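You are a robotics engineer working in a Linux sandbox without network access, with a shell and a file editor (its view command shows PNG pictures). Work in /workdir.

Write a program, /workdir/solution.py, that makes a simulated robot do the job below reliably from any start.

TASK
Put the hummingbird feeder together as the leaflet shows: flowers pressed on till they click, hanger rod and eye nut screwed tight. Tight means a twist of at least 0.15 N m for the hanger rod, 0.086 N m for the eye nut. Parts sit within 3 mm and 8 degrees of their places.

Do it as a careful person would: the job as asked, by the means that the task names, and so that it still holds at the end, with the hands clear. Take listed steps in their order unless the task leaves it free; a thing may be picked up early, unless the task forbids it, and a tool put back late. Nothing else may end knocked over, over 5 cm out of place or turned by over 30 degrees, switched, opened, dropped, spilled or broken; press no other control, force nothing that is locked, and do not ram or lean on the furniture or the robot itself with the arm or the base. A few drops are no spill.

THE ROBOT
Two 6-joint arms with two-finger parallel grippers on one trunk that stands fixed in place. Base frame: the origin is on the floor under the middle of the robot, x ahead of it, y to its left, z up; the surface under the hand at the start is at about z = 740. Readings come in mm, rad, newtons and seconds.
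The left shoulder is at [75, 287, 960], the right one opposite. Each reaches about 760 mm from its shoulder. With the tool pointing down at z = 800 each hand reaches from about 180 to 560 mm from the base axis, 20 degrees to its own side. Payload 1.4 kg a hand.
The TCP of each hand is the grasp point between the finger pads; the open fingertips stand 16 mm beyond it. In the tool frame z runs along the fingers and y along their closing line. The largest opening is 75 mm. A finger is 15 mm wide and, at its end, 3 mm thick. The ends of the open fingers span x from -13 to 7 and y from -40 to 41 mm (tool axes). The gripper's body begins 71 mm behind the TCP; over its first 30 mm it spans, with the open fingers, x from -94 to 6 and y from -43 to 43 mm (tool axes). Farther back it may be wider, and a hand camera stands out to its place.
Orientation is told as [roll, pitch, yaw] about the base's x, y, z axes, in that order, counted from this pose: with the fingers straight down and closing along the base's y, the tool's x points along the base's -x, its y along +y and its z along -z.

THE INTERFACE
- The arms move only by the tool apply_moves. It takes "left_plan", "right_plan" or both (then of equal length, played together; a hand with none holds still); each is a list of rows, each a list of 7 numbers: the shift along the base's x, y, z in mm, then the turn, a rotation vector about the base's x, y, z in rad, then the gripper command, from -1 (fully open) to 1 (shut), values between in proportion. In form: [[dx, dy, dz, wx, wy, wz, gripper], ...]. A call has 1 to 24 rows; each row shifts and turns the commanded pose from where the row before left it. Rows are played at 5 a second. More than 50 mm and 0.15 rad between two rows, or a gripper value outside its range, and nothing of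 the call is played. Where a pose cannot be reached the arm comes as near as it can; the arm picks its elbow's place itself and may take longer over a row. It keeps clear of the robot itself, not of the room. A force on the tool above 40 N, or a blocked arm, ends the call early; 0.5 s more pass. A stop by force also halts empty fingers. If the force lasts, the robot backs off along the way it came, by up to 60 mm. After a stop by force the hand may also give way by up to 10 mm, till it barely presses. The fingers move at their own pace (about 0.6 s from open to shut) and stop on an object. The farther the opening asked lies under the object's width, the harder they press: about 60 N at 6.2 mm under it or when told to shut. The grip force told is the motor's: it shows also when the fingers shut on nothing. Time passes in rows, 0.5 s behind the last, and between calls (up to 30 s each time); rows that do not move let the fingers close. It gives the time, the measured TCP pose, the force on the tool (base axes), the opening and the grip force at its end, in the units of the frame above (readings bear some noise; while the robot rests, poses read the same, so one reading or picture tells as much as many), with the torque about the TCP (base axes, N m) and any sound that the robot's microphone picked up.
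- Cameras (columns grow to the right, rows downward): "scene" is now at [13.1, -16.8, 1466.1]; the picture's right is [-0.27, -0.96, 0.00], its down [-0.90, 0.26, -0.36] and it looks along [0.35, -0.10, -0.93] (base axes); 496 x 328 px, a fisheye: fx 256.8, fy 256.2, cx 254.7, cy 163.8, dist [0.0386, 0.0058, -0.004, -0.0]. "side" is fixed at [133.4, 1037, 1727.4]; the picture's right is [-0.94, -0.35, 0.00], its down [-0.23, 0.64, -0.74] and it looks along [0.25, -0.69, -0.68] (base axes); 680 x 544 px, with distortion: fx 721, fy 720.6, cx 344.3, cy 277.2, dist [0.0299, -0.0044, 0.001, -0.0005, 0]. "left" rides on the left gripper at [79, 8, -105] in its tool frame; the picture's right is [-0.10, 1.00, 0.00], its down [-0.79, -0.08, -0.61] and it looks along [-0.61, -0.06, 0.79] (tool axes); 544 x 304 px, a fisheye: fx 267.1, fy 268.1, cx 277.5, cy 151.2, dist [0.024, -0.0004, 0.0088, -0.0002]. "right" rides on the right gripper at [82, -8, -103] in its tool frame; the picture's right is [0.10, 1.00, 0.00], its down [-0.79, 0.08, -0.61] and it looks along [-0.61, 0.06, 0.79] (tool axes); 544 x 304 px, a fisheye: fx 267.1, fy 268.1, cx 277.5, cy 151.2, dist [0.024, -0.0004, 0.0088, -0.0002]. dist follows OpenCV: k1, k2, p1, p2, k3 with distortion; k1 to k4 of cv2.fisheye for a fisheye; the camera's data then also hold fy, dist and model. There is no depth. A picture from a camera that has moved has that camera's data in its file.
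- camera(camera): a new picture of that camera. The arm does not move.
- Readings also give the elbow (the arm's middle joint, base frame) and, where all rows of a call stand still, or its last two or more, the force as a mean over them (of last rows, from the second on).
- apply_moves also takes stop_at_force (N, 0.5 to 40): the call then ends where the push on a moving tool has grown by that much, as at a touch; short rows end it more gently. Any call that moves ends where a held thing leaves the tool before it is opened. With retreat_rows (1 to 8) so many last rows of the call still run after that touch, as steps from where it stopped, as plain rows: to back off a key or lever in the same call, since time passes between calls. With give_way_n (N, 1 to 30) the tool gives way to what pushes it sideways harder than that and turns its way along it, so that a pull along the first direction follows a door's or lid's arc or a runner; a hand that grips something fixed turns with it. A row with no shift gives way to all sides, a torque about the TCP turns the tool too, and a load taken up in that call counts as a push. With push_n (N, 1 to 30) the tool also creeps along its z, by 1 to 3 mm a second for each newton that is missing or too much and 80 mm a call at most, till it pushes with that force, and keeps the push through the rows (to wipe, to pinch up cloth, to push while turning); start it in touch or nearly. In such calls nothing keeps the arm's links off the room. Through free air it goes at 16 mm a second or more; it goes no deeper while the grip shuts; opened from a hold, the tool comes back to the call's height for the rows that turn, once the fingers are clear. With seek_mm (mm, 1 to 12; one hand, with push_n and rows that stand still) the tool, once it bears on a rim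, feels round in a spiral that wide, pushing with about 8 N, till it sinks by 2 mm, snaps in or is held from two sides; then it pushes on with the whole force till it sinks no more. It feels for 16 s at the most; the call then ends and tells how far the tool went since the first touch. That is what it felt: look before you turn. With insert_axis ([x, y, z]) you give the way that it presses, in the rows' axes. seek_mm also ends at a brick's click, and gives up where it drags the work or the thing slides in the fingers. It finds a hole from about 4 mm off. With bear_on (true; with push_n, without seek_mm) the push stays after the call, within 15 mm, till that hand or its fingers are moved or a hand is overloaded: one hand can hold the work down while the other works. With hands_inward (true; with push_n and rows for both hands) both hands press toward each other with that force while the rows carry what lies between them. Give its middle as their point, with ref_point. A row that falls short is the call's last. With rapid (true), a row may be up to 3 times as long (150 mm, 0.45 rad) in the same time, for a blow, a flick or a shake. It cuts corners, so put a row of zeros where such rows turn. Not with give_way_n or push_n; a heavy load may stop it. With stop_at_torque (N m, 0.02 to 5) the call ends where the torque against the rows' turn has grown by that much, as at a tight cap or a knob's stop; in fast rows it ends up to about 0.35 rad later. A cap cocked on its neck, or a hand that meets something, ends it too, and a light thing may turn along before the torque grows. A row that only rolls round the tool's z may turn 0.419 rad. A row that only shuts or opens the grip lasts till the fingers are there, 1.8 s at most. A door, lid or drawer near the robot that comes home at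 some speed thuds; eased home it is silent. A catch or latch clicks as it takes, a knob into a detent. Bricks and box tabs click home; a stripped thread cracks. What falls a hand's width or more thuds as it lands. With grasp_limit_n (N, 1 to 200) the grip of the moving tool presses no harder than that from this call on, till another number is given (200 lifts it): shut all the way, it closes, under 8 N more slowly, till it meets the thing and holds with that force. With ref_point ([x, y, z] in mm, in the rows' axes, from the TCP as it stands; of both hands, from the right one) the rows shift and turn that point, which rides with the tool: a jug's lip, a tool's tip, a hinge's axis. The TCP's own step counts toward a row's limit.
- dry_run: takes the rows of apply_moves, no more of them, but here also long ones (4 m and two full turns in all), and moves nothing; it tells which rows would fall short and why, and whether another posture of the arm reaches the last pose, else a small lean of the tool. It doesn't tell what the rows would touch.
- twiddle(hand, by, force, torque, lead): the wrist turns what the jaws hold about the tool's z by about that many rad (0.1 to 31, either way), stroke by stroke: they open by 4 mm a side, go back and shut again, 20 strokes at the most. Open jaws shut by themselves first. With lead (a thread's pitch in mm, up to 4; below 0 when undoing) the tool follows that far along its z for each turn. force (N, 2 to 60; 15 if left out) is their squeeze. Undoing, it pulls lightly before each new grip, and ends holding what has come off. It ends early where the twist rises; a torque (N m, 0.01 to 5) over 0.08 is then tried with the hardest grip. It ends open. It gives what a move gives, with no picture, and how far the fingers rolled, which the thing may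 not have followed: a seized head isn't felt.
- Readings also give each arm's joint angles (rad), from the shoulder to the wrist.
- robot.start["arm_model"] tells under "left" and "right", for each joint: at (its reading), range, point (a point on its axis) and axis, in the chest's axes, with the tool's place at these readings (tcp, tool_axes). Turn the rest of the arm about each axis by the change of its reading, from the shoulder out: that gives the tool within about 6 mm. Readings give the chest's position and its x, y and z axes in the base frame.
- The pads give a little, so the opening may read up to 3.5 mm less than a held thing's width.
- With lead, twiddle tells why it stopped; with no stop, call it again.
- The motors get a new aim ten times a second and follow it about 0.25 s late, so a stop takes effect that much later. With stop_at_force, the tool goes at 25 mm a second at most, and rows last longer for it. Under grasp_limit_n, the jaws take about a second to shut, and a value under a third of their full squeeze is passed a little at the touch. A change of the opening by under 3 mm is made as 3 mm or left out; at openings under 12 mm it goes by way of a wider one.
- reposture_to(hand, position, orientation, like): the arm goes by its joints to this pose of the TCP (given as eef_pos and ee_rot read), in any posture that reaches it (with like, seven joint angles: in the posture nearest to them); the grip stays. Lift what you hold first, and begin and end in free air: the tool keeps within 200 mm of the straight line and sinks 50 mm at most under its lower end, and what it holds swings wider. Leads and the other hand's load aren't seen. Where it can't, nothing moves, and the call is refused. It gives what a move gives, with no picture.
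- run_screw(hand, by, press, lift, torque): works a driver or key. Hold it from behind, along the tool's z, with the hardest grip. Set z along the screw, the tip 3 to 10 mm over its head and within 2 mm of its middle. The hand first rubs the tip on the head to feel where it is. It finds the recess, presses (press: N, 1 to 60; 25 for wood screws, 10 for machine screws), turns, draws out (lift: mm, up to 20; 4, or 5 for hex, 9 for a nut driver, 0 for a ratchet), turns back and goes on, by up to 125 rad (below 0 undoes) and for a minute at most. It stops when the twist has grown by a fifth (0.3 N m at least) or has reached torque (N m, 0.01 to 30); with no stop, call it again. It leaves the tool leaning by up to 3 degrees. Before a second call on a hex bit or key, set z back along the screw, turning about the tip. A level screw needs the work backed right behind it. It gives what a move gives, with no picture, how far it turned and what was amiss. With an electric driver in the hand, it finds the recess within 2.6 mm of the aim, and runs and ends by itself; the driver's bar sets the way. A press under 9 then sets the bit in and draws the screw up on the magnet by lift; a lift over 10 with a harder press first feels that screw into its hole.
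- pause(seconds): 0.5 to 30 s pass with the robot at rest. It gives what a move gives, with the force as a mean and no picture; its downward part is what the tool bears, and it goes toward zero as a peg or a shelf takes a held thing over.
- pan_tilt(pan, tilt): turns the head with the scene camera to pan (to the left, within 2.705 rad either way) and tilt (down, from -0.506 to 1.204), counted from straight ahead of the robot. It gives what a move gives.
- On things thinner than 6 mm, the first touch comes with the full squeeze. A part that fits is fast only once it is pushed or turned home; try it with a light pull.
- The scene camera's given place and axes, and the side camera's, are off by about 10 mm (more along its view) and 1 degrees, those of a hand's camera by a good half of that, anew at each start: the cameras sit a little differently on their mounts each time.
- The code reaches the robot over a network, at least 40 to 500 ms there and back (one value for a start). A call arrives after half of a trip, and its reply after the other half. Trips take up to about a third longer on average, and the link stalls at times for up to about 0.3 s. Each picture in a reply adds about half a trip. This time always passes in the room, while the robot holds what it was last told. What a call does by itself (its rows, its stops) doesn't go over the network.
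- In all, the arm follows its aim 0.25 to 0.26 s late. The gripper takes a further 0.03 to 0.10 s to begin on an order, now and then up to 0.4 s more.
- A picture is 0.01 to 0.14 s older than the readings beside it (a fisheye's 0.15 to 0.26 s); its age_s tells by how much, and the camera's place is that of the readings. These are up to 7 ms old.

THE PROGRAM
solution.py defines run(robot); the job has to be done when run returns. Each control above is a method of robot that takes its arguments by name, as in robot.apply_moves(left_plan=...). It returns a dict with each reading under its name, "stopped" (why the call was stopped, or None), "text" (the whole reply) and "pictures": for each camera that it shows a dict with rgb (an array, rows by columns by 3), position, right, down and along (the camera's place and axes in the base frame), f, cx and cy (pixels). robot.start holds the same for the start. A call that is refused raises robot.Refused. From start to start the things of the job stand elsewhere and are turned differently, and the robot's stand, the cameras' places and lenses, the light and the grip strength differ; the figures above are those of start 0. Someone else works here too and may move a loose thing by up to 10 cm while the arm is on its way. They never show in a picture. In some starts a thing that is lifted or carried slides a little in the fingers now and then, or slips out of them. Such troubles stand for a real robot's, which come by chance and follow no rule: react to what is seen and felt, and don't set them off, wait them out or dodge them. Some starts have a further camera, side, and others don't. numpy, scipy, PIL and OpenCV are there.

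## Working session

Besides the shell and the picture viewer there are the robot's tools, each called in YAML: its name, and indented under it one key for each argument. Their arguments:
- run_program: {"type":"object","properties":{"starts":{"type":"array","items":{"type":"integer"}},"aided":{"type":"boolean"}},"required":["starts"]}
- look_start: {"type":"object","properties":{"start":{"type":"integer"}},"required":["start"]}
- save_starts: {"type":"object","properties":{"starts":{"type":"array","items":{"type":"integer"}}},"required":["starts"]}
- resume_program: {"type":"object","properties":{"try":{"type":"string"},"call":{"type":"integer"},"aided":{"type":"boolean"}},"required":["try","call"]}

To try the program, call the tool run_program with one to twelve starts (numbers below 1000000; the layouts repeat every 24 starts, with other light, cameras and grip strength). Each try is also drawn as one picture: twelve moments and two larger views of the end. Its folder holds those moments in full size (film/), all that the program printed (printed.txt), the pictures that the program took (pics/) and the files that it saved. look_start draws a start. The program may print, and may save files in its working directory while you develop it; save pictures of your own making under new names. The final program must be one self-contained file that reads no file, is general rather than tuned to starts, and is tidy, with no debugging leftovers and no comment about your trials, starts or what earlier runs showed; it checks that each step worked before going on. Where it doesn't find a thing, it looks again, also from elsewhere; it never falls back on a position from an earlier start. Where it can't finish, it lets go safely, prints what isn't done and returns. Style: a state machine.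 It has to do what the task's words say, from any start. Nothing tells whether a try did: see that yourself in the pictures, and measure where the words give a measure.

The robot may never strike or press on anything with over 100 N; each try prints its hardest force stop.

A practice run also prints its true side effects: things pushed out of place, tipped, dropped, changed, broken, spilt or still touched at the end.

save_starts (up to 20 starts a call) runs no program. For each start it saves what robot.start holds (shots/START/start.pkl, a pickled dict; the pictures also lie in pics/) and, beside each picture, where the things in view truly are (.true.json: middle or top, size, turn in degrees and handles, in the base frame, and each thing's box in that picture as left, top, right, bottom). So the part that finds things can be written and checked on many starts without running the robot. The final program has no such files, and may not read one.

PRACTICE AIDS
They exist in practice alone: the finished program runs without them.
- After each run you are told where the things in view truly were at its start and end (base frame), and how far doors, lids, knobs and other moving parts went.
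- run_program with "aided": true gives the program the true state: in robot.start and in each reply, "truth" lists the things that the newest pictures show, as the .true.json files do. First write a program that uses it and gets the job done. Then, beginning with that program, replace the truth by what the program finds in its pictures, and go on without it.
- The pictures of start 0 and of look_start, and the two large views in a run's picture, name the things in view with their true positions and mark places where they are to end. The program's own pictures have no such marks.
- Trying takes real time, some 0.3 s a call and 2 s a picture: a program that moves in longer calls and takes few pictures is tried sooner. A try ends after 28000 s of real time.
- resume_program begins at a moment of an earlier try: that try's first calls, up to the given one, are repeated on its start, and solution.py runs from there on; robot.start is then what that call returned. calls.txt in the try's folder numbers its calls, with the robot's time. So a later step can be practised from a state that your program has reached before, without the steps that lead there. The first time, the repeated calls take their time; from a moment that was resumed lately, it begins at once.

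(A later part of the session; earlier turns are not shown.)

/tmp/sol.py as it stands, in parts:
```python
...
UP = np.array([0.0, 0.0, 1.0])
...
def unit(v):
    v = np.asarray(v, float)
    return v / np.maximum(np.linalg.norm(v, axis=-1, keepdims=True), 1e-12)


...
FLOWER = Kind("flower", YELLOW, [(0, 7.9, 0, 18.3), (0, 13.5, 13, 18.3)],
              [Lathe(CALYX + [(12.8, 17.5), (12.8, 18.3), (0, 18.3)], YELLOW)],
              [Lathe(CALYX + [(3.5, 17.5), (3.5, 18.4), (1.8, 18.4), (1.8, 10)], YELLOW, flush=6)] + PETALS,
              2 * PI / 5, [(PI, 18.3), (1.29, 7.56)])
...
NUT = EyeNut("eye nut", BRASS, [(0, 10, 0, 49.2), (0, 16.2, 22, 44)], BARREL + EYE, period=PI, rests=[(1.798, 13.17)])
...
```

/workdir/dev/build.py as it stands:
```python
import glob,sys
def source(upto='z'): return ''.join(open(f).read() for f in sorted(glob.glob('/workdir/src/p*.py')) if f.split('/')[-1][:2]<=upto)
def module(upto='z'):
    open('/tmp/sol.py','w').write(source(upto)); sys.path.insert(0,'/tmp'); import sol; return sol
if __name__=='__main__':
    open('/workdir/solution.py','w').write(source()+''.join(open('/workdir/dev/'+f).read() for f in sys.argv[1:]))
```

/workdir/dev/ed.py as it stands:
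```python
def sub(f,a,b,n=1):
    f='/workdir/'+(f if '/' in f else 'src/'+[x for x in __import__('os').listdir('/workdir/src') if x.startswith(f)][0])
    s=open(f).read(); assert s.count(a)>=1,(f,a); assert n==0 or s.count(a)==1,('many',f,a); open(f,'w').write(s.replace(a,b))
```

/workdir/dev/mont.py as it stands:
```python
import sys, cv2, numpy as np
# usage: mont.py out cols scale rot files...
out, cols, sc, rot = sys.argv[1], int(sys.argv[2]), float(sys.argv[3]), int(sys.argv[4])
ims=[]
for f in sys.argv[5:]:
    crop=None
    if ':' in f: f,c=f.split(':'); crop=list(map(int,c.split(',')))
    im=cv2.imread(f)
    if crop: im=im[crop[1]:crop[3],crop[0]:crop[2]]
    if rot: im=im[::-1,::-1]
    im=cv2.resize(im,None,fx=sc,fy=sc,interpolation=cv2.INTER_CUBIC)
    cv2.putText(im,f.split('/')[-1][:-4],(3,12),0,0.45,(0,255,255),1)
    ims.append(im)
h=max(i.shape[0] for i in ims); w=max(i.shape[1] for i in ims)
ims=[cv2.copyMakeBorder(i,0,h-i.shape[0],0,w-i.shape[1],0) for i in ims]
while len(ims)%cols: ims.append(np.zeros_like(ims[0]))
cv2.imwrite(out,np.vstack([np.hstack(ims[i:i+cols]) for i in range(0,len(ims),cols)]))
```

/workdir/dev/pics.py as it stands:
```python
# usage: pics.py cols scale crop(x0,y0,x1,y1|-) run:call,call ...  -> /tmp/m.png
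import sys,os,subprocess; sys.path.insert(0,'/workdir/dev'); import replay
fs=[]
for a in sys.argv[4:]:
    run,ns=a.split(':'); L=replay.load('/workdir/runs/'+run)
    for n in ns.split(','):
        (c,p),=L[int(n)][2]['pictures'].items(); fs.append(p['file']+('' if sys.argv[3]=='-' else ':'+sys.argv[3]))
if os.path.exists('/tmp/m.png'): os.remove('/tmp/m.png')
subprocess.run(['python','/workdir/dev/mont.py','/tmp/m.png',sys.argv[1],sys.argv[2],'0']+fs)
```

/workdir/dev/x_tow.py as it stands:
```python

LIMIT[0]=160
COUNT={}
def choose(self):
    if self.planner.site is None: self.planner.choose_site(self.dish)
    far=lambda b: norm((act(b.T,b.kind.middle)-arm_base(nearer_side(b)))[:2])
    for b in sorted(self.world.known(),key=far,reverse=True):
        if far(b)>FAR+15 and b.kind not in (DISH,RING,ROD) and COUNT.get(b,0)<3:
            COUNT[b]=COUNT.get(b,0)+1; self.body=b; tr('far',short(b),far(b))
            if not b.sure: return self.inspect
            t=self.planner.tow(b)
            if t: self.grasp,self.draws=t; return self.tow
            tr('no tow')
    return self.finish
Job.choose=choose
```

run_program:
  starts: [9,11,16,18,21,23,93,35]

```text
start 9: the program ran to its end; ended at 164 s after 75 calls; force stops 0; side effects: none; picture: runs/029_start9/film.png
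truly, at the start (base frame, mm): nectar dish middle [539.0, 44.0, 776.0], turned -92.0 degrees; perch ring middle [518.0, 237.0, 750.0], turned -89.0 degrees; feeder cover middle [495.0, -142.0, 752.0], turned -99.0 degrees; rain guard middle [431.0, 480.0, 757.0], turned -36.0 degrees; ant moat middle [338.0, -287.0, 752.0], turned -31.0 degrees; feeding flower middle [292.0, -187.0, 749.0], turned 75.0 degrees; feeding flower middle [336.0, 6.0, 749.0], turned -144.0 degrees; feeding flower middle [660.0, -72.0, 749.0], turned -110.0 degrees; feeding flower middle [655.0, -258.0, 749.0], turned -50.0 degrees; feeding flower middle [477.0, -315.0, 749.0], turned 160.0 degrees; hanger rod middle [698.0, 384.0, 797.0], turned -79.0 degrees; eye nut middle [750.0, 310.0, 748.0], turned 155.0 degrees
truly, at the end (base frame, mm): nectar dish middle [539.0, 44.0, 776.0], turned -92.0 degrees; perch ring middle [518.0, 237.0, 750.0], turned -88.0 degrees; feeder cover middle [495.0, -142.0, 752.0], turned -99.0 degrees; rain guard middle [431.0, 480.0, 757.0], turned -36.0 degrees; ant moat middle [338.0, -287.0, 752.0], turned -31.0 degrees; feeding flower middle [292.0, -187.0, 749.0], turned 75.0 degrees; feeding flower middle [336.0, 6.0, 749.0], turned -144.0 degrees; feeding flower middle [648.0, -78.0, 751.0], turned -89.0 degrees; feeding flower middle [655.0, -258.0, 749.0], turned -50.0 degrees; feeding flower middle [477.0, -315.0, 749.0], turned 160.0 degrees; hanger rod middle [696.0, 383.0, 797.0], turned -83.0 degrees; eye nut middle [681.0, 271.0, 748.0], turned 163.0 degrees
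Not done: dish, perch ring, cover, flower, flower, flower, flower, flower, hanger rod, rain guard, ant moat, eye nut.
real 187s cpu 9s

start 11: the program ran to its end; ended at 162 s after 76 calls; force stops 0; side effects: none; picture: runs/029_start11/film.png
truly, at the start (base frame, mm): nectar dish middle [404.0, -135.0, 776.0], turned 170.0 degrees; perch ring middle [560.0, 105.0, 750.0], turned -90.0 degrees; feeder cover middle [611.0, -91.0, 752.0], turned -72.0 degrees; rain guard middle [382.0, 325.0, 757.0], turned 122.0 degrees; ant moat middle [423.0, -544.0, 752.0], turned 86.0 degrees; feeding flower middle [553.0, -396.0, 749.0], turned -141.0 degrees; feeding flower middle [432.0, -294.0, 749.0], turned -26.0 degrees; feeding flower middle [705.0, -264.0, 749.0], turned -45.0 degrees; feeding flower middle [498.0, -433.0, 749.0], turned -35.0 degrees; feeding flower middle [598.0, -295.0, 749.0], turned 102.0 degrees; hanger rod middle [691.0, 295.0, 797.0], turned -88.0 degrees; eye nut middle [759.0, 246.0, 748.0], turned -162.0 degrees
truly, at the end (base frame, mm): nectar dish middle [404.0, -135.0, 776.0], turned 170.0 degrees; perch ring middle [560.0, 105.0, 750.0], turned -90.0 degrees; feeder cover middle [611.0, -91.0, 752.0], turned -72.0 degrees; rain guard middle [382.0, 325.0, 757.0], turned 122.0 degrees; ant moat middle [423.0, -544.0, 752.0], turned 86.0 degrees; feeding flower middle [553.0, -396.0, 749.0], turned -141.0 degrees; feeding flower middle [432.0, -294.0, 749.0], turned -26.0 degrees; feeding flower middle [681.0, -265.0, 751.0], turned -68.0 degrees; feeding flower middle [498.0, -433.0, 749.0], turned -35.0 degrees; feeding flower middle [598.0, -295.0, 749.0], turned 102.0 degrees; hanger rod middle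 [691.0, 295.0, 797.0], turned -88.0 degrees; eye nut middle [680.0, 172.0, 748.0], turned -134.0 degrees
Not done: dish, perch ring, cover, flower, flower, flower, flower, flower, hanger rod, rain guard, ant moat, eye nut.
real 185s cpu 8s

start 16: the program ran to its end; ended at 122 s after 64 calls; force stops 0; side effects: none; picture: runs/029_start16/film.png
truly, at the start (base frame, mm): nectar dish middle [589.0, 186.0, 776.0], turned -1.0 degrees; perch ring middle [367.0, 303.0, 750.0], turned 72.0 degrees; feeder cover middle [324.0, -290.0, 752.0], turned -93.0 degrees; rain guard middle [465.0, 568.0, 757.0], turned 91.0 degrees; ant moat middle [415.0, -129.0, 752.0], turned 63.0 degrees; feeding flower middle [568.0, -180.0, 749.0], turned -4.0 degrees; feeding flower middle [442.0, 23.0, 749.0], turned -43.0 degrees; feeding flower middle [589.0, -43.0, 749.0], turned -40.0 degrees; feeding flower middle [436.0, -283.0, 749.0], turned -141.0 degrees; feeding flower middle [500.0, -246.0, 749.0], turned 77.0 degrees; hanger rod middle [645.0, 362.0, 797.0], turned -59.0 degrees; eye nut middle [721.0, 505.0, 748.0], turned -160.0 degrees; drilled block middle [660.0, 336.0, 746.0], turned -59.0 degrees
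truly, at the end (base frame, mm): nectar dish middle [589.0, 186.0, 776.0], turned -1.0 degrees; perch ring middle [367.0, 303.0, 750.0], turned 72.0 degrees; feeder cover middle [324.0, -290.0, 752.0], turned -93.0 degrees; rain guard middle [465.0, 568.0, 757.0], turned 91.0 degrees; ant moat middle [415.0, -129.0, 752.0], turned 63.0 degrees; feeding flower middle [568.0, -180.0, 749.0], turned -4.0 degrees; feeding flower middle [442.0, 23.0, 749.0], turned -43.0 degrees; feeding flower middle [589.0, -43.0, 749.0], turned -40.0 degrees; feeding flower middle [436.0, -283.0, 749.0], turned -141.0 degrees; feeding flower middle [500.0, -246.0, 749.0], turned 77.0 degrees; hanger rod middle [645.0, 362.0, 797.0], turned -59.0 degrees; eye nut middle [657.0, 488.0, 748.0], turned -149.0 degrees
Not done: dish, perch ring, cover, flower, flower, flower, flower, flower, hanger rod, rain guard, ant moat, eye nut.
real 137s cpu 6s

start 18: the program ran to its end; ended at 215 s after 90 calls; force stops 0; side effects: none; picture: runs/029_start18/film.png
truly, at the start (base frame, mm): nectar dish middle [503.0, 57.0, 776.0], turned -86.0 degrees; perch ring middle [414.0, 283.0, 750.0], turned 166.0 degrees; feeder cover middle [418.0, -119.0, 752.0], turned -73.0 degrees; rain guard middle [597.0, 529.0, 757.0], turned -97.0 degrees; ant moat middle [773.0, -252.0, 752.0], turned 119.0 degrees; feeding flower middle [699.0, -391.0, 749.0], turned 147.0 degrees; feeding flower middle [415.0, -284.0, 749.0], turned -19.0 degrees; feeding flower middle [588.0, -128.0, 749.0], turned -132.0 degrees; feeding flower middle [528.0, -280.0, 749.0], turned 175.0 degrees; feeding flower middle [559.0, -362.0, 749.0], turned 91.0 degrees; hanger rod middle [697.0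, 402.0, 797.0], turned -92.0 degrees; eye nut middle [579.0, 246.0, 748.0], turned 45.0 degrees
truly, at the end (base frame, mm): nectar dish middle [503.0, 57.0, 776.0], turned -86.0 degrees; perch ring middle [414.0, 283.0, 750.0], turned 166.0 degrees; feeder cover middle [418.0, -119.0, 752.0], turned -73.0 degrees; rain guard middle [597.0, 529.0, 757.0], turned -97.0 degrees; ant moat middle [630.0, -260.0, 752.0], turned 119.0 degrees; feeding flower middle [681.0, -385.0, 751.0], turned 129.0 degrees; feeding flower middle [415.0, -284.0, 749.0], turned -19.0 degrees; feeding flower middle [588.0, -128.0, 749.0], turned -132.0 degrees; feeding flower middle [528.0, -280.0, 749.0], turned 175.0 degrees; feeding flower middle [559.0, -362.0, 749.0], turned 91.0 degrees; hanger rod middle [697.0, 402.0, 797.0], turned -92.0 degrees; eye nut middle [579.0, 246.0, 748.0], turned 45.0 degrees
Not done: dish, perch ring, cover, flower, flower, flower, flower, flower, hanger rod, rain guard, ant moat, eye nut.
real 227s cpu 7s

start 21: the program ran to its end; ended at 129 s after 60 calls; force stops 0; side effects: none; picture: runs/029_start21/film.png
truly, at the start (base frame, mm): nectar dish middle [470.0, 110.0, 776.0], turned -94.0 degrees; perch ring middle [388.0, 344.0, 750.0], turned -93.0 degrees; feeder cover middle [246.0, 12.0, 752.0], turned -3.0 degrees; rain guard middle [470.0, 558.0, 757.0], turned 116.0 degrees; ant moat middle [402.0, -395.0, 752.0], turned 26.0 degrees; feeding flower middle [762.0, -144.0, 749.0], turned -28.0 degrees; feeding flower middle [352.0, -6.0, 749.0], turned 51.0 degrees; feeding flower middle [603.0, -199.0, 749.0], turned -27.0 degrees; feeding flower middle [528.0, -249.0, 749.0], turned -161.0 degrees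; feeding flower middle [498.0, -144.0, 749.0], turned -64.0 degrees; hanger rod middle [638.0, 499.0, 797.0], turned -54.0 degrees; eye nut middle [647.0, 324.0, 748.0], turned -134.0 degrees
truly, at the end (base frame, mm): nectar dish middle [470.0, 110.0, 776.0], turned -94.0 degrees; perch ring middle [388.0, 344.0, 750.0], turned -93.0 degrees; feeder cover middle [246.0, 12.0, 752.0], turned -3.0 degrees; rain guard middle [470.0, 558.0, 757.0], turned 116.0 degrees; ant moat middle [402.0, -395.0, 752.0], turned 26.0 degrees; feeding flower middle [743.0, -149.0, 751.0], turned -61.0 degrees; feeding flower middle [352.0, -6.0, 749.0], turned 51.0 degrees; feeding flower middle [603.0, -199.0, 749.0], turned -27.0 degrees; feeding flower middle [528.0, -249.0, 749.0], turned -161.0 degrees; feeding flower middle [498.0, -144.0, 749.0], turned -64.0 degrees; hanger rod middle [638.0, 499.0, 797.0], turned -54.0 degrees; eye nut middle [647.0, 324.0, 748.0], turned -134.0 degrees
Trouble: the flower is not to be seen where it should be.
Not done: dish, perch ring, cover, flower, flower, flower, flower, flower, hanger rod, rain guard, ant moat, eye nut.
real 139s cpu 6s

start 23: the program ran to its end; ended at 102 s after 53 calls; force stops 0; side effects: none; picture: runs/029_start23/film.png
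truly, at the start (base frame, mm): nectar dish middle [349.0, 83.0, 776.0], turned -18.0 degrees; perch ring middle [469.0, 319.0, 750.0], turned -68.0 degrees; feeder cover middle [295.0, -291.0, 752.0], turned -176.0 degrees; rain guard middle [462.0, 553.0, 757.0], turned 162.0 degrees; ant moat middle [517.0, 35.0, 752.0], turned -89.0 degrees; feeding flower middle [407.0, -101.0, 749.0], turned 84.0 degrees; feeding flower middle [571.0, -75.0, 749.0], turned 111.0 degrees; feeding flower middle [534.0, 137.0, 749.0], turned 175.0 degrees; feeding flower middle [467.0, -209.0, 749.0], turned -17.0 degrees; feeding flower middle [647.0, -118.0, 749.0], turned -40.0 degrees; hanger rod middle [714.0, 427.0, 797.0], turned -63.0 degrees; eye nut middle [675.0, 540.0, 748.0], turned -61.0 degrees
truly, at the end (base frame, mm): nectar dish middle [349.0, 83.0, 776.0], turned -18.0 degrees; perch ring middle [469.0, 319.0, 750.0], turned -68.0 degrees; feeder cover middle [295.0, -291.0, 752.0], turned -176.0 degrees; rain guard middle [462.0, 553.0, 757.0], turned 162.0 degrees; ant moat middle [517.0, 35.0, 752.0], turned -89.0 degrees; feeding flower middle [407.0, -101.0, 749.0], turned 84.0 degrees; feeding flower middle [571.0, -75.0, 749.0], turned 111.0 degrees; feeding flower middle [534.0, 137.0, 749.0], turned 175.0 degrees; feeding flower middle [467.0, -209.0, 749.0], turned -17.0 degrees; feeding flower middle [647.0, -118.0, 749.0], turned -40.0 degrees; hanger rod middle [714.0, 427.0, 797.0], turned -63.0 degrees; eye nut middle [608.0, 515.0, 748.0], turned -62.0 degrees
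Not done: dish, perch ring, cover, flower, flower, flower, flower, flower, hanger rod, rain guard, ant moat, eye nut.
real 120s cpu 6s

start 93: the program ran to its end; ended at 138 s after 61 calls; force stops 0; side effects: none; picture: runs/029_start93/film.png
truly, at the start (base frame, mm): nectar dish middle [470.0, 111.0, 776.0], turned -94.0 degrees; perch ring middle [388.0, 344.0, 750.0], turned -93.0 degrees; feeder cover middle [246.0, 12.0, 752.0], turned -3.0 degrees; rain guard middle [470.0, 558.0, 757.0], turned 116.0 degrees; ant moat middle [402.0, -395.0, 752.0], turned 26.0 degrees; feeding flower middle [762.0, -144.0, 749.0], turned -28.0 degrees; feeding flower middle [352.0, -6.0, 749.0], turned 51.0 degrees; feeding flower middle [603.0, -199.0, 749.0], turned -27.0 degrees; feeding flower middle [528.0, -249.0, 749.0], turned -161.0 degrees; feeding flower middle [498.0, -144.0, 749.0], turned -64.0 degrees; hanger rod middle [638.0, 499.0, 797.0], turned -54.0 degrees; eye nut middle [646.0, 324.0, 748.0], turned -134.0 degrees
truly, at the end (base frame, mm): nectar dish middle [470.0, 111.0, 776.0], turned -94.0 degrees; perch ring middle [388.0, 344.0, 750.0], turned -93.0 degrees; feeder cover middle [246.0, 12.0, 752.0], turned -3.0 degrees; rain guard middle [470.0, 558.0, 757.0], turned 116.0 degrees; ant moat middle [402.0, -395.0, 752.0], turned 26.0 degrees; feeding flower middle [760.0, -144.0, 751.0], turned -58.0 degrees; feeding flower middle [352.0, -6.0, 749.0], turned 51.0 degrees; feeding flower middle [603.0, -199.0, 749.0], turned -27.0 degrees; feeding flower middle [528.0, -249.0, 749.0], turned -161.0 degrees; feeding flower middle [498.0, -144.0, 749.0], turned -64.0 degrees; hanger rod middle [638.0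, 499.0, 797.0], turned -54.0 degrees; eye nut middle [646.0, 324.0, 748.0], turned -134.0 degrees
Trouble: the flower is not to be seen where it should be.
Not done: dish, perch ring, cover, flower, flower, flower, flower, flower, hanger rod, rain guard, ant moat, eye nut.
real 148s cpu 7s

start 35: the program ran to its end; ended at 172 s after 76 calls; force stops 0; side effects: none; picture: runs/029_start35/film.png
truly, at the start (base frame, mm): nectar dish middle [404.0, -135.0, 776.0], turned 170.0 degrees; perch ring middle [560.0, 105.0, 750.0], turned -90.0 degrees; feeder cover middle [611.0, -91.0, 752.0], turned -72.0 degrees; rain guard middle [382.0, 325.0, 757.0], turned 122.0 degrees; ant moat middle [423.0, -544.0, 752.0], turned 86.0 degrees; feeding flower middle [553.0, -396.0, 749.0], turned -141.0 degrees; feeding flower middle [432.0, -294.0, 749.0], turned -26.0 degrees; feeding flower middle [705.0, -264.0, 749.0], turned -45.0 degrees; feeding flower middle [498.0, -433.0, 749.0], turned -35.0 degrees; feeding flower middle [598.0, -295.0, 749.0], turned 102.0 degrees; hanger rod middle [691.0, 295.0, 797.0], turned -88.0 degrees; eye nut middle [759.0, 246.0, 748.0], turned -162.0 degrees
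truly, at the end (base frame, mm): nectar dish middle [404.0, -135.0, 776.0], turned 170.0 degrees; perch ring middle [560.0, 105.0, 750.0], turned -90.0 degrees; feeder cover middle [611.0, -91.0, 752.0], turned -72.0 degrees; rain guard middle [382.0, 325.0, 757.0], turned 122.0 degrees; ant moat middle [423.0, -544.0, 752.0], turned 86.0 degrees; feeding flower middle [553.0, -396.0, 749.0], turned -141.0 degrees; feeding flower middle [432.0, -294.0, 749.0], turned -26.0 degrees; feeding flower middle [658.0, -261.0, 751.0], turned -34.0 degrees; feeding flower middle [498.0, -433.0, 749.0], turned -35.0 degrees; feeding flower middle [598.0, -295.0, 749.0], turned 102.0 degrees; hanger rod middle [691.0, 295.0, 797.0], turned -88.0 degrees; eye nut middle [679.0, 170.0, 748.0], turned -144.0 degrees
Not done: dish, perch ring, cover, flower, flower, flower, flower, flower, hanger rod, rain guard, ant moat, eye nut.
real 191s cpu 9s
```

```bash
cd /workdir
for s in 21 93 35; do grep -A16 "TOW flow" runs/029_start$s/trace.txt | head -22 | cut -c1-190; echo; done
```

```text
  35 TOW flow3 t=66 right rest None hold [ 2.9  0.6 25.3] lean 1.00 cant 0.66 cost 0.0 [array([-0.,  0.,  0.]), array([-78.2, -16.8,   0. ])]
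  38   look right 0.1s flow3:0.73/94/0.7 +1   
  41   look right 0.0s flow3:0.84/105/0.5 +1   
  42   glide [ 0.2  0.5 -0.4]  [-9.6, -1.5, 2.0]
  43   look right 0.0s flow3:0.84/108/0.5 +1   
  43   settled [ 0.4  0.3 -0.1  3.3  2.  -2.7] 
  44   dip  [-6.4, -2.3, 4.4]
  45   glide [-0.4 -0.3  0.5]  [-8.4, -2.0, 4.7]
  48   glide [ 6.6  0.2 16.1]  [5.0, 1.4, -1.9]
  49   glide [1.7 0.8 9. ]  [4.8, 1.4, -1.3]
  49 INSPECT flow3 t=103 
  53   look right 0.2s flow3:0.00/59/0.0 +5   
  53 far flow3 663.4873128458651
  53 TOW flow3 t=112 right rest None hold [ 2.8 -1.  25.3] lean 0.83 cant 0.00 cost 0.0 [array([-0.,  0.,  0.]), array([-78.3, -16.6,   0. ])]
  55   look right 0.1s flow3:0.37/98/3.6X +0 lost flow3  
  55 TROUBLE Trouble('the flower is not to be seen where it should be')
  55 RECOVER flow3 t=116 
  57   glide [ 1.7  0.4 13.3]  [0.5, 0.3, -2.1]
  58   look right 0.3s  +0 lost flow3  
  58 FINISH flow3 t=121 
  60 END t=129 dish:[471.  104.1 740. ] ring:[391.  338.6 740. ] cove:[245.4   8.2 740. ] rod:[642.6 491.1 745. ] guar:[475.4 552.5 740. ] moat:[ 396.9 -399.8  740. ] nut:[665.3 297.5 753. ]

  35 TOW flow3 t=71 right rest None hold [ 2.9  0.6 25.3] lean 1.03 cant 0.67 cost 0.0 [array([-0.,  0.,  0.]), array([-78.3, -16.4,   0. ])]
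  38   look right 0.1s flow3:0.81/94/0.7 +1   
  41   look right 0.0s flow3:0.86/107/0.8 +1   
  42   glide [-2.1 -1.  -2.9]  [-7.3, -1.9, 2.5]
  43   look right 0.0s flow3:0.82/116/0.5 +1   
  44   settled [-0.7  0.5 -1.6  4.2 -3.   8.3] 
  45   dip  [-5.2, -1.4, 3.5]
  46   glide [ 0.5 -0.1  0.8]  [-7.69, -1.41, 4.82]
  49   glide [ 7.   0.2 16.4]  [4.1, 1.2, -2.1]
  50   glide [1.2 0.4 6.2]  [4.9, 1.2, -3.0]
  50 INSPECT flow3 t=112 
  54   look right 0.2s flow3:0.00/59/0.0 +3   
  54 far flow3 711.0316786684455
  54 TOW flow3 t=120 right rest None hold [ 3.   0.5 25.3] lean 1.03 cant -0.48 cost 0.0 [array([-0.,  0.,  0.]), array([-78.2, -16.7,   0. ])]
  56   look right 0.1s flow3:0.32/96/1.6X +3 lost flow3  
  56 TROUBLE Trouble('the flower is not to be seen where it should be')
  56 RECOVER flow3 t=124 
  58   glide [ 2.2  0.8 11.7]  [-0.1, 0.8, -2.6]
  59   look right 0.3s  +3   
  59 FINISH flow3 t=129 
  61 END t=138 dish:[470.4 103.7 740. ] ring:[389.7 337.7 740. ] cove:[245.    7.1 740. ] rod:[640.3 490.5 745. ] guar:[473.4 551.8 740.1] moat:[ 397.7 -400.5  740. ] nut:[665.7 298.7 752.7]

  58 TOW flow3 t=127 right rest None hold [ 3.   0.1 25.3] lean 0.75 cant -0.20 cost 0.0 [array([-0.,  0.,  0.]), array([-79.9,  -3.9,   0. ])]
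  60   look right 0.3s flow3:0.80/86/1.9 +3   
  63   look right 0.0s flow3:0.86/101/0.6 +2   
  64   glide [-0.6 -0.9 -1.7]  [-7.3, -0.2, 0.6]
  65   look right 0.0s flow3:0.87/110/0.6 +2   
  65   settled [-0.5 -0.8 -1.1 -5.8  0.3  0.4] 
  66   dip  [-5.2, -0.3, 1.9]
  67   glide [ 0.1 -0.4  0.6]  [-1.63, -0.14, 3.16]
  70   glide [ 7.8  1.3 17.6]  [5.3, 0.2, -2.1]
  71   glide [0.2 0.1 8.9]  [0.7, -0.9, -2.2]
  71 INSPECT flow3 t=160 
  74   look right 0.1s flow3:0.85/51/3.2 +5   
  74 FINISH flow3 t=165 
  76 END t=172 dish:[ 406.7 -133.1  740. ] ring:[562.9 106.7 740. ] cove:[613.2 -88.9 740. ] rod:[694.  297.1 745. ] guar:[385.3 327.4 740.1] moat:[ 425.5 -541.   740. ] nut:[695.1 151.8 753
```

```bash
cd /workdir && python dev/pics.py 3 1.5 150,20,420,230 029_start21:43,53,55 029_start35:65,74 029_start93:54; python - <<'EOF'
import sys; sys.path.insert(0,'/workdir/dev')
from ed import sub
sub('p8','''        out = unit(out)
        tip = middle + (2 * UP if kind is NUT else (kind.height / 2 + 7) * UP + 3 * out)
''','''        out, slender = unit(out), kind is FLOWER and body.rest == 0
        tip = middle + (2 * UP if kind is NUT else (kind.height / 2 + 7) * UP + (12 if slender else 3) * out)
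''')
sub('p8','itertools.product((80, 40), sorted(range(-160, 161, 40), key=abs))','itertools.product((80, 40), [0] if slender else sorted(range(-160, 161, 40), key=abs))')
sub('p8','''and go sideways first where something lies in the way.
''','''and go sideways first where something lies in the way.
        A standing flower would tip over unless it is drawn straight in by its far rim.
''')
EOF
python dev/build.py trace.py x_tow.py
```

```text
(no output)
```

View /tmp/m.png

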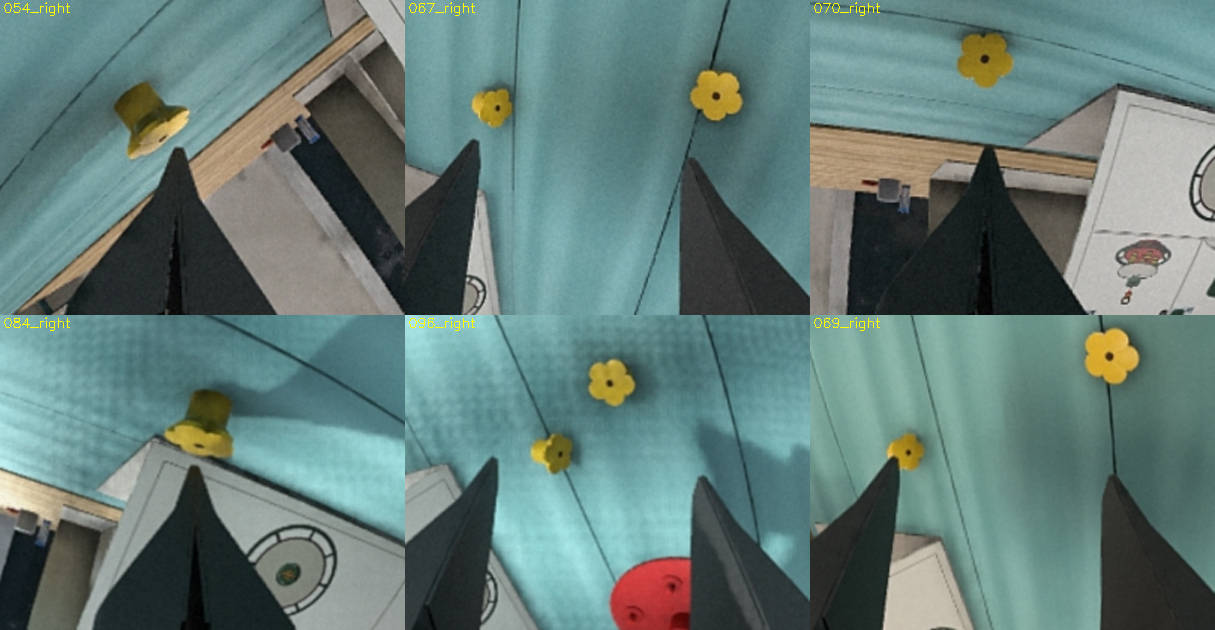

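run_program:
  starts: [21,93,35,18,45,69]

```text
start 21: the program ran to its end; ended at 151 s after 71 calls; force stops 0; side effects: none; picture: runs/030_start21/film.png
truly, at the start (base frame, mm): nectar dish middle [470.0, 110.0, 776.0], turned -94.0 degrees; perch ring middle [388.0, 344.0, 750.0], turned -93.0 degrees; feeder cover middle [246.0, 12.0, 752.0], turned -3.0 degrees; rain guard middle [470.0, 558.0, 757.0], turned 116.0 degrees; ant moat middle [402.0, -395.0, 752.0], turned 26.0 degrees; feeding flower middle [762.0, -144.0, 749.0], turned -28.0 degrees; feeding flower middle [352.0, -6.0, 749.0], turned 51.0 degrees; feeding flower middle [603.0, -199.0, 749.0], turned -27.0 degrees; feeding flower middle [528.0, -249.0, 749.0], turned -161.0 degrees; feeding flower middle [498.0, -144.0, 749.0], turned -64.0 degrees; hanger rod middle [638.0, 499.0, 797.0], turned -54.0 degrees; eye nut middle [647.0, 324.0, 748.0], turned -134.0 degrees
truly, at the end (base frame, mm): nectar dish middle [470.0, 110.0, 776.0], turned -94.0 degrees; perch ring middle [388.0, 344.0, 750.0], turned -93.0 degrees; feeder cover middle [246.0, 12.0, 752.0], turned -3.0 degrees; rain guard middle [470.0, 558.0, 757.0], turned 116.0 degrees; ant moat middle [402.0, -395.0, 752.0], turned 26.0 degrees; feeding flower middle [683.0, -159.0, 751.0], turned -53.0 degrees; feeding flower middle [352.0, -6.0, 749.0], turned 51.0 degrees; feeding flower middle [603.0, -199.0, 749.0], turned -27.0 degrees; feeding flower middle [528.0, -249.0, 749.0], turned -161.0 degrees; feeding flower middle [498.0, -144.0, 749.0], turned -64.0 degrees; hanger rod middle [638.0, 499.0, 797.0], turned -54.0 degrees; eye nut middle [647.0, 324.0, 748.0], turned -134.0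 degrees
Not done: dish, perch ring, cover, flower, flower, flower, flower, flower, hanger rod, rain guard, ant moat, eye nut.
real 130s cpu 6s

start 93: the program ran to its end; ended at 144 s after 65 calls; force stops 0; side effects: none; picture: runs/030_start93/film.png
truly, at the start (base frame, mm): nectar dish middle [470.0, 111.0, 776.0], turned -94.0 degrees; perch ring middle [388.0, 344.0, 750.0], turned -93.0 degrees; feeder cover middle [246.0, 12.0, 752.0], turned -3.0 degrees; rain guard middle [470.0, 558.0, 757.0], turned 116.0 degrees; ant moat middle [402.0, -395.0, 752.0], turned 26.0 degrees; feeding flower middle [762.0, -144.0, 749.0], turned -28.0 degrees; feeding flower middle [352.0, -6.0, 749.0], turned 51.0 degrees; feeding flower middle [603.0, -199.0, 749.0], turned -27.0 degrees; feeding flower middle [528.0, -249.0, 749.0], turned -161.0 degrees; feeding flower middle [498.0, -144.0, 749.0], turned -64.0 degrees; hanger rod middle [638.0, 499.0, 797.0], turned -54.0 degrees; eye nut middle [646.0, 324.0, 748.0], turned -134.0 degrees
truly, at the end (base frame, mm): nectar dish middle [470.0, 111.0, 776.0], turned -94.0 degrees; perch ring middle [388.0, 344.0, 750.0], turned -93.0 degrees; feeder cover middle [246.0, 12.0, 752.0], turned -3.0 degrees; rain guard middle [470.0, 558.0, 757.0], turned 116.0 degrees; ant moat middle [402.0, -395.0, 752.0], turned 26.0 degrees; feeding flower middle [704.0, -156.0, 751.0], turned -62.0 degrees; feeding flower middle [352.0, -6.0, 749.0], turned 51.0 degrees; feeding flower middle [603.0, -199.0, 749.0], turned -27.0 degrees; feeding flower middle [528.0, -249.0, 749.0], turned -161.0 degrees; feeding flower middle [498.0, -144.0, 749.0], turned -64.0 degrees; hanger rod middle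 [638.0, 499.0, 797.0], turned -54.0 degrees; eye nut middle [646.0, 324.0, 748.0], turned -134.0 degrees
Trouble: the flower is not to be seen where it should be.
Not done: dish, perch ring, cover, flower, flower, flower, flower, flower, hanger rod, rain guard, ant moat, eye nut.
real 119s cpu 6s

start 35: the program ran to its end; ended at 230 s after 96 calls; force stops 0; side effects: none; picture: runs/030_start35/film.png
truly, at the start (base frame, mm): nectar dish middle [404.0, -135.0, 776.0], turned 170.0 degrees; perch ring middle [560.0, 105.0, 750.0], turned -90.0 degrees; feeder cover middle [611.0, -91.0, 752.0], turned -72.0 degrees; rain guard middle [382.0, 325.0, 757.0], turned 122.0 degrees; ant moat middle [423.0, -544.0, 752.0], turned 86.0 degrees; feeding flower middle [553.0, -396.0, 749.0], turned -141.0 degrees; feeding flower middle [432.0, -294.0, 749.0], turned -26.0 degrees; feeding flower middle [705.0, -264.0, 749.0], turned -45.0 degrees; feeding flower middle [498.0, -433.0, 749.0], turned -35.0 degrees; feeding flower middle [598.0, -295.0, 749.0], turned 102.0 degrees; hanger rod middle [691.0, 295.0, 797.0], turned -88.0 degrees; eye nut middle [759.0, 246.0, 748.0], turned -162.0 degrees
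truly, at the end (base frame, mm): nectar dish middle [404.0, -135.0, 776.0], turned 170.0 degrees; perch ring middle [557.0, 103.0, 750.0], turned -90.0 degrees; feeder cover middle [611.0, -91.0, 752.0], turned -72.0 degrees; rain guard middle [382.0, 325.0, 757.0], turned 122.0 degrees; ant moat middle [423.0, -544.0, 752.0], turned 86.0 degrees; feeding flower middle [553.0, -396.0, 749.0], turned -141.0 degrees; feeding flower middle [432.0, -294.0, 749.0], turned -26.0 degrees; feeding flower middle [699.0, -253.0, 751.0], turned 24.0 degrees; feeding flower middle [498.0, -433.0, 749.0], turned -35.0 degrees; feeding flower middle [598.0, -295.0, 749.0], turned 102.0 degrees; hanger rod middle [691.0, 295.0, 797.0], turned -88.0 degrees; eye nut middle [650.0, 178.0, 748.0], turned -133.0 degrees
Not done: dish, perch ring, cover, flower, flower, flower, flower, flower, hanger rod, rain guard, ant moat, eye nut.
real 203s cpu 19s

start 18: the program ran to its end; ended at 216 s after 89 calls; force stops 0; side effects: none; picture: runs/030_start18/film.png
truly, at the start (base frame, mm): nectar dish middle [503.0, 57.0, 776.0], turned -86.0 degrees; perch ring middle [414.0, 283.0, 750.0], turned 166.0 degrees; feeder cover middle [418.0, -119.0, 752.0], turned -73.0 degrees; rain guard middle [597.0, 529.0, 757.0], turned -97.0 degrees; ant moat middle [773.0, -252.0, 752.0], turned 119.0 degrees; feeding flower middle [699.0, -391.0, 749.0], turned 147.0 degrees; feeding flower middle [415.0, -284.0, 749.0], turned -19.0 degrees; feeding flower middle [588.0, -128.0, 749.0], turned -132.0 degrees; feeding flower middle [528.0, -280.0, 749.0], turned 175.0 degrees; feeding flower middle [559.0, -362.0, 749.0], turned 91.0 degrees; hanger rod middle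 [697.0, 402.0, 797.0], turned -92.0 degrees; eye nut middle [579.0, 246.0, 748.0], turned 45.0 degrees
truly, at the end (base frame, mm): nectar dish middle [503.0, 57.0, 776.0], turned -86.0 degrees; perch ring middle [414.0, 283.0, 750.0], turned 166.0 degrees; feeder cover middle [418.0, -119.0, 752.0], turned -73.0 degrees; rain guard middle [597.0, 529.0, 757.0], turned -97.0 degrees; ant moat middle [635.0, -258.0, 752.0], turned 135.0 degrees; feeding flower middle [636.0, -382.0, 750.0], turned 115.0 degrees; feeding flower middle [415.0, -284.0, 749.0], turned -19.0 degrees; feeding flower middle [588.0, -128.0, 749.0], turned -132.0 degrees; feeding flower middle [528.0, -280.0, 749.0], turned 175.0 degrees; feeding flower middle [559.0, -362.0, 749.0], turned 91.0 degrees; hanger rod middle [697.0, 402.0, 797.0], turned -92.0 degrees; eye nut middle [579.0, 246.0, 748.0], turned 45.0 degrees
Not done: dish, perch ring, cover, flower, flower, flower, flower, flower, hanger rod, rain guard, ant moat, eye nut.
real 192s cpu 6s

start 45: the program ran to its end; ended at 178 s after 73 calls; force stops 0; side effects: none; picture: runs/030_start45/film.png
truly, at the start (base frame, mm): nectar dish middle [470.0, 111.0, 776.0], turned -94.0 degrees; perch ring middle [388.0, 344.0, 750.0], turned -93.0 degrees; feeder cover middle [246.0, 12.0, 752.0], turned -3.0 degrees; rain guard middle [470.0, 558.0, 757.0], turned 116.0 degrees; ant moat middle [402.0, -395.0, 752.0], turned 26.0 degrees; feeding flower middle [762.0, -144.0, 749.0], turned -28.0 degrees; feeding flower middle [352.0, -6.0, 749.0], turned 51.0 degrees; feeding flower middle [603.0, -199.0, 749.0], turned -27.0 degrees; feeding flower middle [528.0, -249.0, 749.0], turned -161.0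 degrees; feeding flower middle [498.0, -144.0, 749.0], turned -64.0 degrees; hanger rod middle [638.0, 499.0, 797.0], turned -54.0 degrees; eye nut middle [646.0, 324.0, 748.0], turned -134.0 degrees; drilled block middle [656.0, 475.0, 746.0], turned -54.0 degrees
truly, at the end (base frame, mm): nectar dish middle [470.0, 111.0, 776.0], turned -94.0 degrees; perch ring middle [388.0, 344.0, 750.0], turned -93.0 degrees; feeder cover middle [246.0, 12.0, 752.0], turned -3.0 degrees; rain guard middle [470.0, 558.0, 757.0], turned 116.0 degrees; ant moat middle [402.0, -395.0, 752.0], turned 26.0 degrees; feeding flower middle [687.0, -162.0, 751.0], turned -60.0 degrees; feeding flower middle [352.0, -6.0, 749.0], turned 51.0 degrees; feeding flower middle [603.0, -199.0, 749.0], turned -27.0 degrees; feeding flower middle [528.0, -249.0, 749.0], turned -161.0 degrees; feeding flower middle [498.0, -144.0, 749.0], turned -64.0 degrees; hanger rod middle [638.0, 499.0, 797.0], turned -54.0 degrees; eye nut middle [646.0, 324.0, 748.0], turned -134.0 degrees
Not done: dish, perch ring, cover, flower, flower, flower, flower, flower, hanger rod, rain guard, ant moat, eye nut.
real 146s cpu 6s

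start 69: the program ran to its end; ended at 179 s after 69 calls; force stops 0; side effects: none; picture: runs/030_start69/film.png
truly, at the start (base frame, mm): nectar dish middle [470.0, 110.0, 776.0], turned -94.0 degrees; perch ring middle [388.0, 344.0, 750.0], turned -93.0 degrees; feeder cover middle [246.0, 12.0, 752.0], turned -3.0 degrees; rain guard middle [470.0, 558.0, 757.0], turned 116.0 degrees; ant moat middle [402.0, -395.0, 752.0], turned 26.0 degrees; feeding flower middle [762.0, -144.0, 749.0], turned -28.0 degrees; feeding flower middle [352.0, -6.0, 749.0], turned 51.0 degrees; feeding flower middle [603.0, -199.0, 749.0], turned -27.0 degrees; feeding flower middle [528.0, -249.0, 749.0], turned -161.0 degrees; feeding flower middle [498.0, -144.0, 749.0], turned -64.0 degrees; hanger rod middle [638.0, 499.0, 797.0], turned -54.0 degrees; eye nut middle [647.0, 324.0, 748.0], turned -134.0 degrees
truly, at the end (base frame, mm): nectar dish middle [470.0, 110.0, 776.0], turned -94.0 degrees; perch ring middle [388.0, 344.0, 750.0], turned -93.0 degrees; feeder cover middle [246.0, 12.0, 752.0], turned -3.0 degrees; rain guard middle [470.0, 558.0, 757.0], turned 116.0 degrees; ant moat middle [402.0, -395.0, 752.0], turned 26.0 degrees; feeding flower middle [682.0, -160.0, 750.0], turned -53.0 degrees; feeding flower middle [352.0, -6.0, 749.0], turned 51.0 degrees; feeding flower middle [603.0, -199.0, 749.0], turned -27.0 degrees; feeding flower middle [528.0, -249.0, 749.0], turned -161.0 degrees; feeding flower middle [498.0, -144.0, 749.0], turned -64.0 degrees; hanger rod middle [638.0, 499.0, 797.0], turned -54.0 degrees; eye nut middle [647.0, 324.0, 748.0], turned -134.0 degrees
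Not done: dish, perch ring, cover, flower, flower, flower, flower, flower, hanger rod, rain guard, ant moat, eye nut.
real 146s cpu 6s
```

```bash
cd /workdir && for s in 21 93 45 69 18; do grep -A24 "TOW flow" runs/030_start$s/trace.txt | head -24 | cut -c1-110 | grep -v "settled\|INSPECT"; echo; done | head -90
```

```text
  35 TOW flow3 t=66 right rest None hold [11.7  2.5 25.3] lean 1.07 cant 0.69 cost 0.0 [array([-0.,  0.,  0.])
  38   look right 0.1s flow3:0.74/99/0.6 +1   
  41   look right 0.0s flow3:0.84/106/1.1 +1   
  43   look right 0.0s flow3:0.84/104/0.3 +1   
  44   glide [ 0.3 -0.9  0.6]  [-8.9, -2.9, 3.2]
  45   look right 0.0s flow3:0.83/117/0.5 +1   
  46   dip  [-8.2, -1.4, 4.3]
  47   glide [0.1 0.3 0.9]  [-6.24, -1.09, 4.73]
  50   glide [-2.9 -2.3 -1.3]  [5.3, 1.4, -0.3]
  51   glide [ 2.2  0.6 10.7]  [4.2, 1.6, -2.6]
  55   look right 0.1s flow3:0.92/60/1.1 +5   
  55 far flow3 649.5514114590634
  55 TOW flow3 t=113 right rest None hold [11.5 -3.5 25.3] lean 0.80 cant 0.00 cost 0.0 [array([-0.,  0.,  0.]
  57   look right 0.0s flow3:0.82/98/0.8 +1   
  60   look right 0.0s flow3:0.83/107/0.5 +1   
  61   glide [-0.5  0.7 -0.9]  [-8.4, -1.7, 1.7]
  62   look right 0.0s flow3:0.86/123/0.4 +1   
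  63   dip  [-6.9, -2.9, 2.3]
  64   glide [-0.6 -0.6  0.8]  [-5.74, -1.49, 3.66]
  66   glide [ 8.4  1.8 16.6]  [5.7, 2.2, -0.8]
  67   glide [ 2.2  0.4 10.9]  [-0.5, 1.2, -1.2]

  35 TOW flow3 t=71 right rest None hold [11.7  2.5 25.3] lean 1.07 cant 0.69 cost 0.0 [array([-0.,  0.,  0.])
  38   look right 0.1s flow3:0.73/100/0.9 +1   
  41   look right 0.0s flow3:0.83/111/1.7 +1   
  43   look right 0.0s flow3:0.84/105/1.5 +1   
  44   glide [-0.9 -1.3 -4.9]  [-5.8, -1.9, 3.1]
  45   look right 0.0s flow3:0.84/117/0.5 +1   
  49   dip  [-5.6, -1.1, 3.7]
  50   glide [ 0.9 -0.2  1.3]  [0.61, 0.64, 2.87]
  53   glide [ 9.9 -0.3 16.8]  [2.4, 2.1, -2.6]
  54   glide [1.1 0.1 6.8]  [4.2, 0.3, -3.4]
  58   look right 0.1s flow3:0.55/58/2.6 +3   
  58 far flow3 648.3950992084402
  58 TOW flow3 t=125 right rest None hold [11.6 -3.1 25.3] lean 0.80 cant 0.21 cost 0.0 [array([-0.,  0.,  0.]
  60   look right 0.1s flow3:0.36/101/1.6X +0 lost flow3  
  60 TROUBLE Trouble('the flower is not to be seen where it should be')
  60 RECOVER flow3 t=130 
  62   glide [ 0.6 -0.1 10.1]  [1.0, 1.0, -2.0]
  63   look right 0.3s  +1   
  63 FINISH flow3 t=136 
  65 END t=144 dish:[469.6 102.  740. ] ring:[389.9 336.3 740. ] cove:[244.    6.2 740. ] rod:[640.7 487.7 745

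  35 TOW flow2 t=76 right rest None hold [11.7  2.6 25.3] lean 1.07 cant 0.69 cost 0.0 [array([-0.,  0.,  0.])
  38   look right 0.1s flow2:0.80/93/1.1 +1   
  41   look right 0.1s flow2:0.64/105/1.2 +1   
  42   glide [-0.6  0.2 -2.1]  [-9.2, -1.7, 1.7]
  43   look right 0.1s flow2:0.50/111/3.1 +1   
  45   dip  [-5.7, -0.6, 4.5]
  46   glide [ 0.1 -0.2  1. ]  [-2.48, -0.45, 3.66]
  49   glide [-5.1  0.8 -2.4]  [4.4, 1.6, -0.7]
  50   glide [ 1.2  0.9 10.9]  [5.1, 1.3, -3.1]
  54   look right 0.1s flow2:0.80/59/1.1 +4   
  54 far flow2 654.0649964943926
  54 TOW flow2 t=128 right rest None hold [11.7  2.6 25.3] lean 0.80 cant 0.21 cost 0.0 [array([-0.,  0.,  0.]
  56   look right 0.1s flow2:0.78/95/1.1 +1   
  59   look right 0.1s flow2:0.79/102/0.7 +1   
  60   glide [ 1.8  0.8 -1.4]  [-7.6, -0.9, 2.1]
  61   look right 0.1s flow2:0.65/112/0.4 +2   
  65   dip  [1.7, 0.3, 2.0]
  66   glide [-1.5 -0.4  1.2]  [-1.03, -0.31, 2.75]
  68   glide [ 6.8  0.2 15.9]  [6.1, 1.8, -1.3]
  69   glide [ 4.1  0.8 11.6]  [0.6, 1.0, -1.7]

  35 TOW flow4 t=80 right rest None hold [11.7  2.6 25.3] lean 1.07 cant 0.69 cost 0.0 [array([-0.,  0.,  0.])
  38   look right 0.1s flow4:0.73/98/0.5 +1   
  41   look right 0.0s flow4:0.81/106/1.4 +1   
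  42   glide [-0.2 -0.2 -0.2]  [-9.0, -2.7, 2.3]
  43   look right 0.0s flow4:0.80/118/0.5 +1   
  44   dip  [-5.9, -1.0, 3.9]
  45   glide [0.5 0.2 0.8]  [-2.36, -0.52, 3.89]
  48   glide [-3.7 -2.1 -1.3]  [4.2, 0.6, -0.1]
  49   glide [ 2.6  0.6 11.1]  [4.9, 0.9, -2.5]
  53   look right 0.1s flow4:0.90/59/1.7 +5   
  53 far flow4 651.9440520291286
  53 TOW flow4 t=134 right rest None hold [11.3 -4.1 25.3] lean 0.80 cant 0.00 cost 0.0 [array([-0.,  0.,  0.]
  55   look right 0.0s flow4:0.85/99/0.7 +1   
  58   look right 0.0s flow4:0.85/107/0.7 +1   
  59   glide [0.3 0.4 0.2]  [-9.1, -2.2, 1.3]
  60   look right 0.0s flow4:0.80/120/0.8 +1   
  61   dip  [-6.6, -2.1, 3.2]
  62   glide [ 0.3 -0.4  0.4]  [-4.86, -0.98, 3.53]
  64   glide [ 8.9  2.2 16.8]  [6.1, 0.3, -1.0]
  65   glide [2.  0.4 9.6]  [0.1, 0.4, -2.3]

  72 TOW flow1 t=169 right rest None hold [11.9 -1.8 25.3] lean 0.70 cant 0.19 cost 0.0 [array([ 0.,  0., -0.]
  75   look right 0.1s flow1:0.78/91/0.8 +1   
  78   look right 0.0s flow1:0.88/106/0.5 +1   
  79   glide [-1.1  0.2 -2.6]  [-9.7, 1.6, 1.0]
  80   look right 0.0s flow1:0.87/119/2.4 +1   
```

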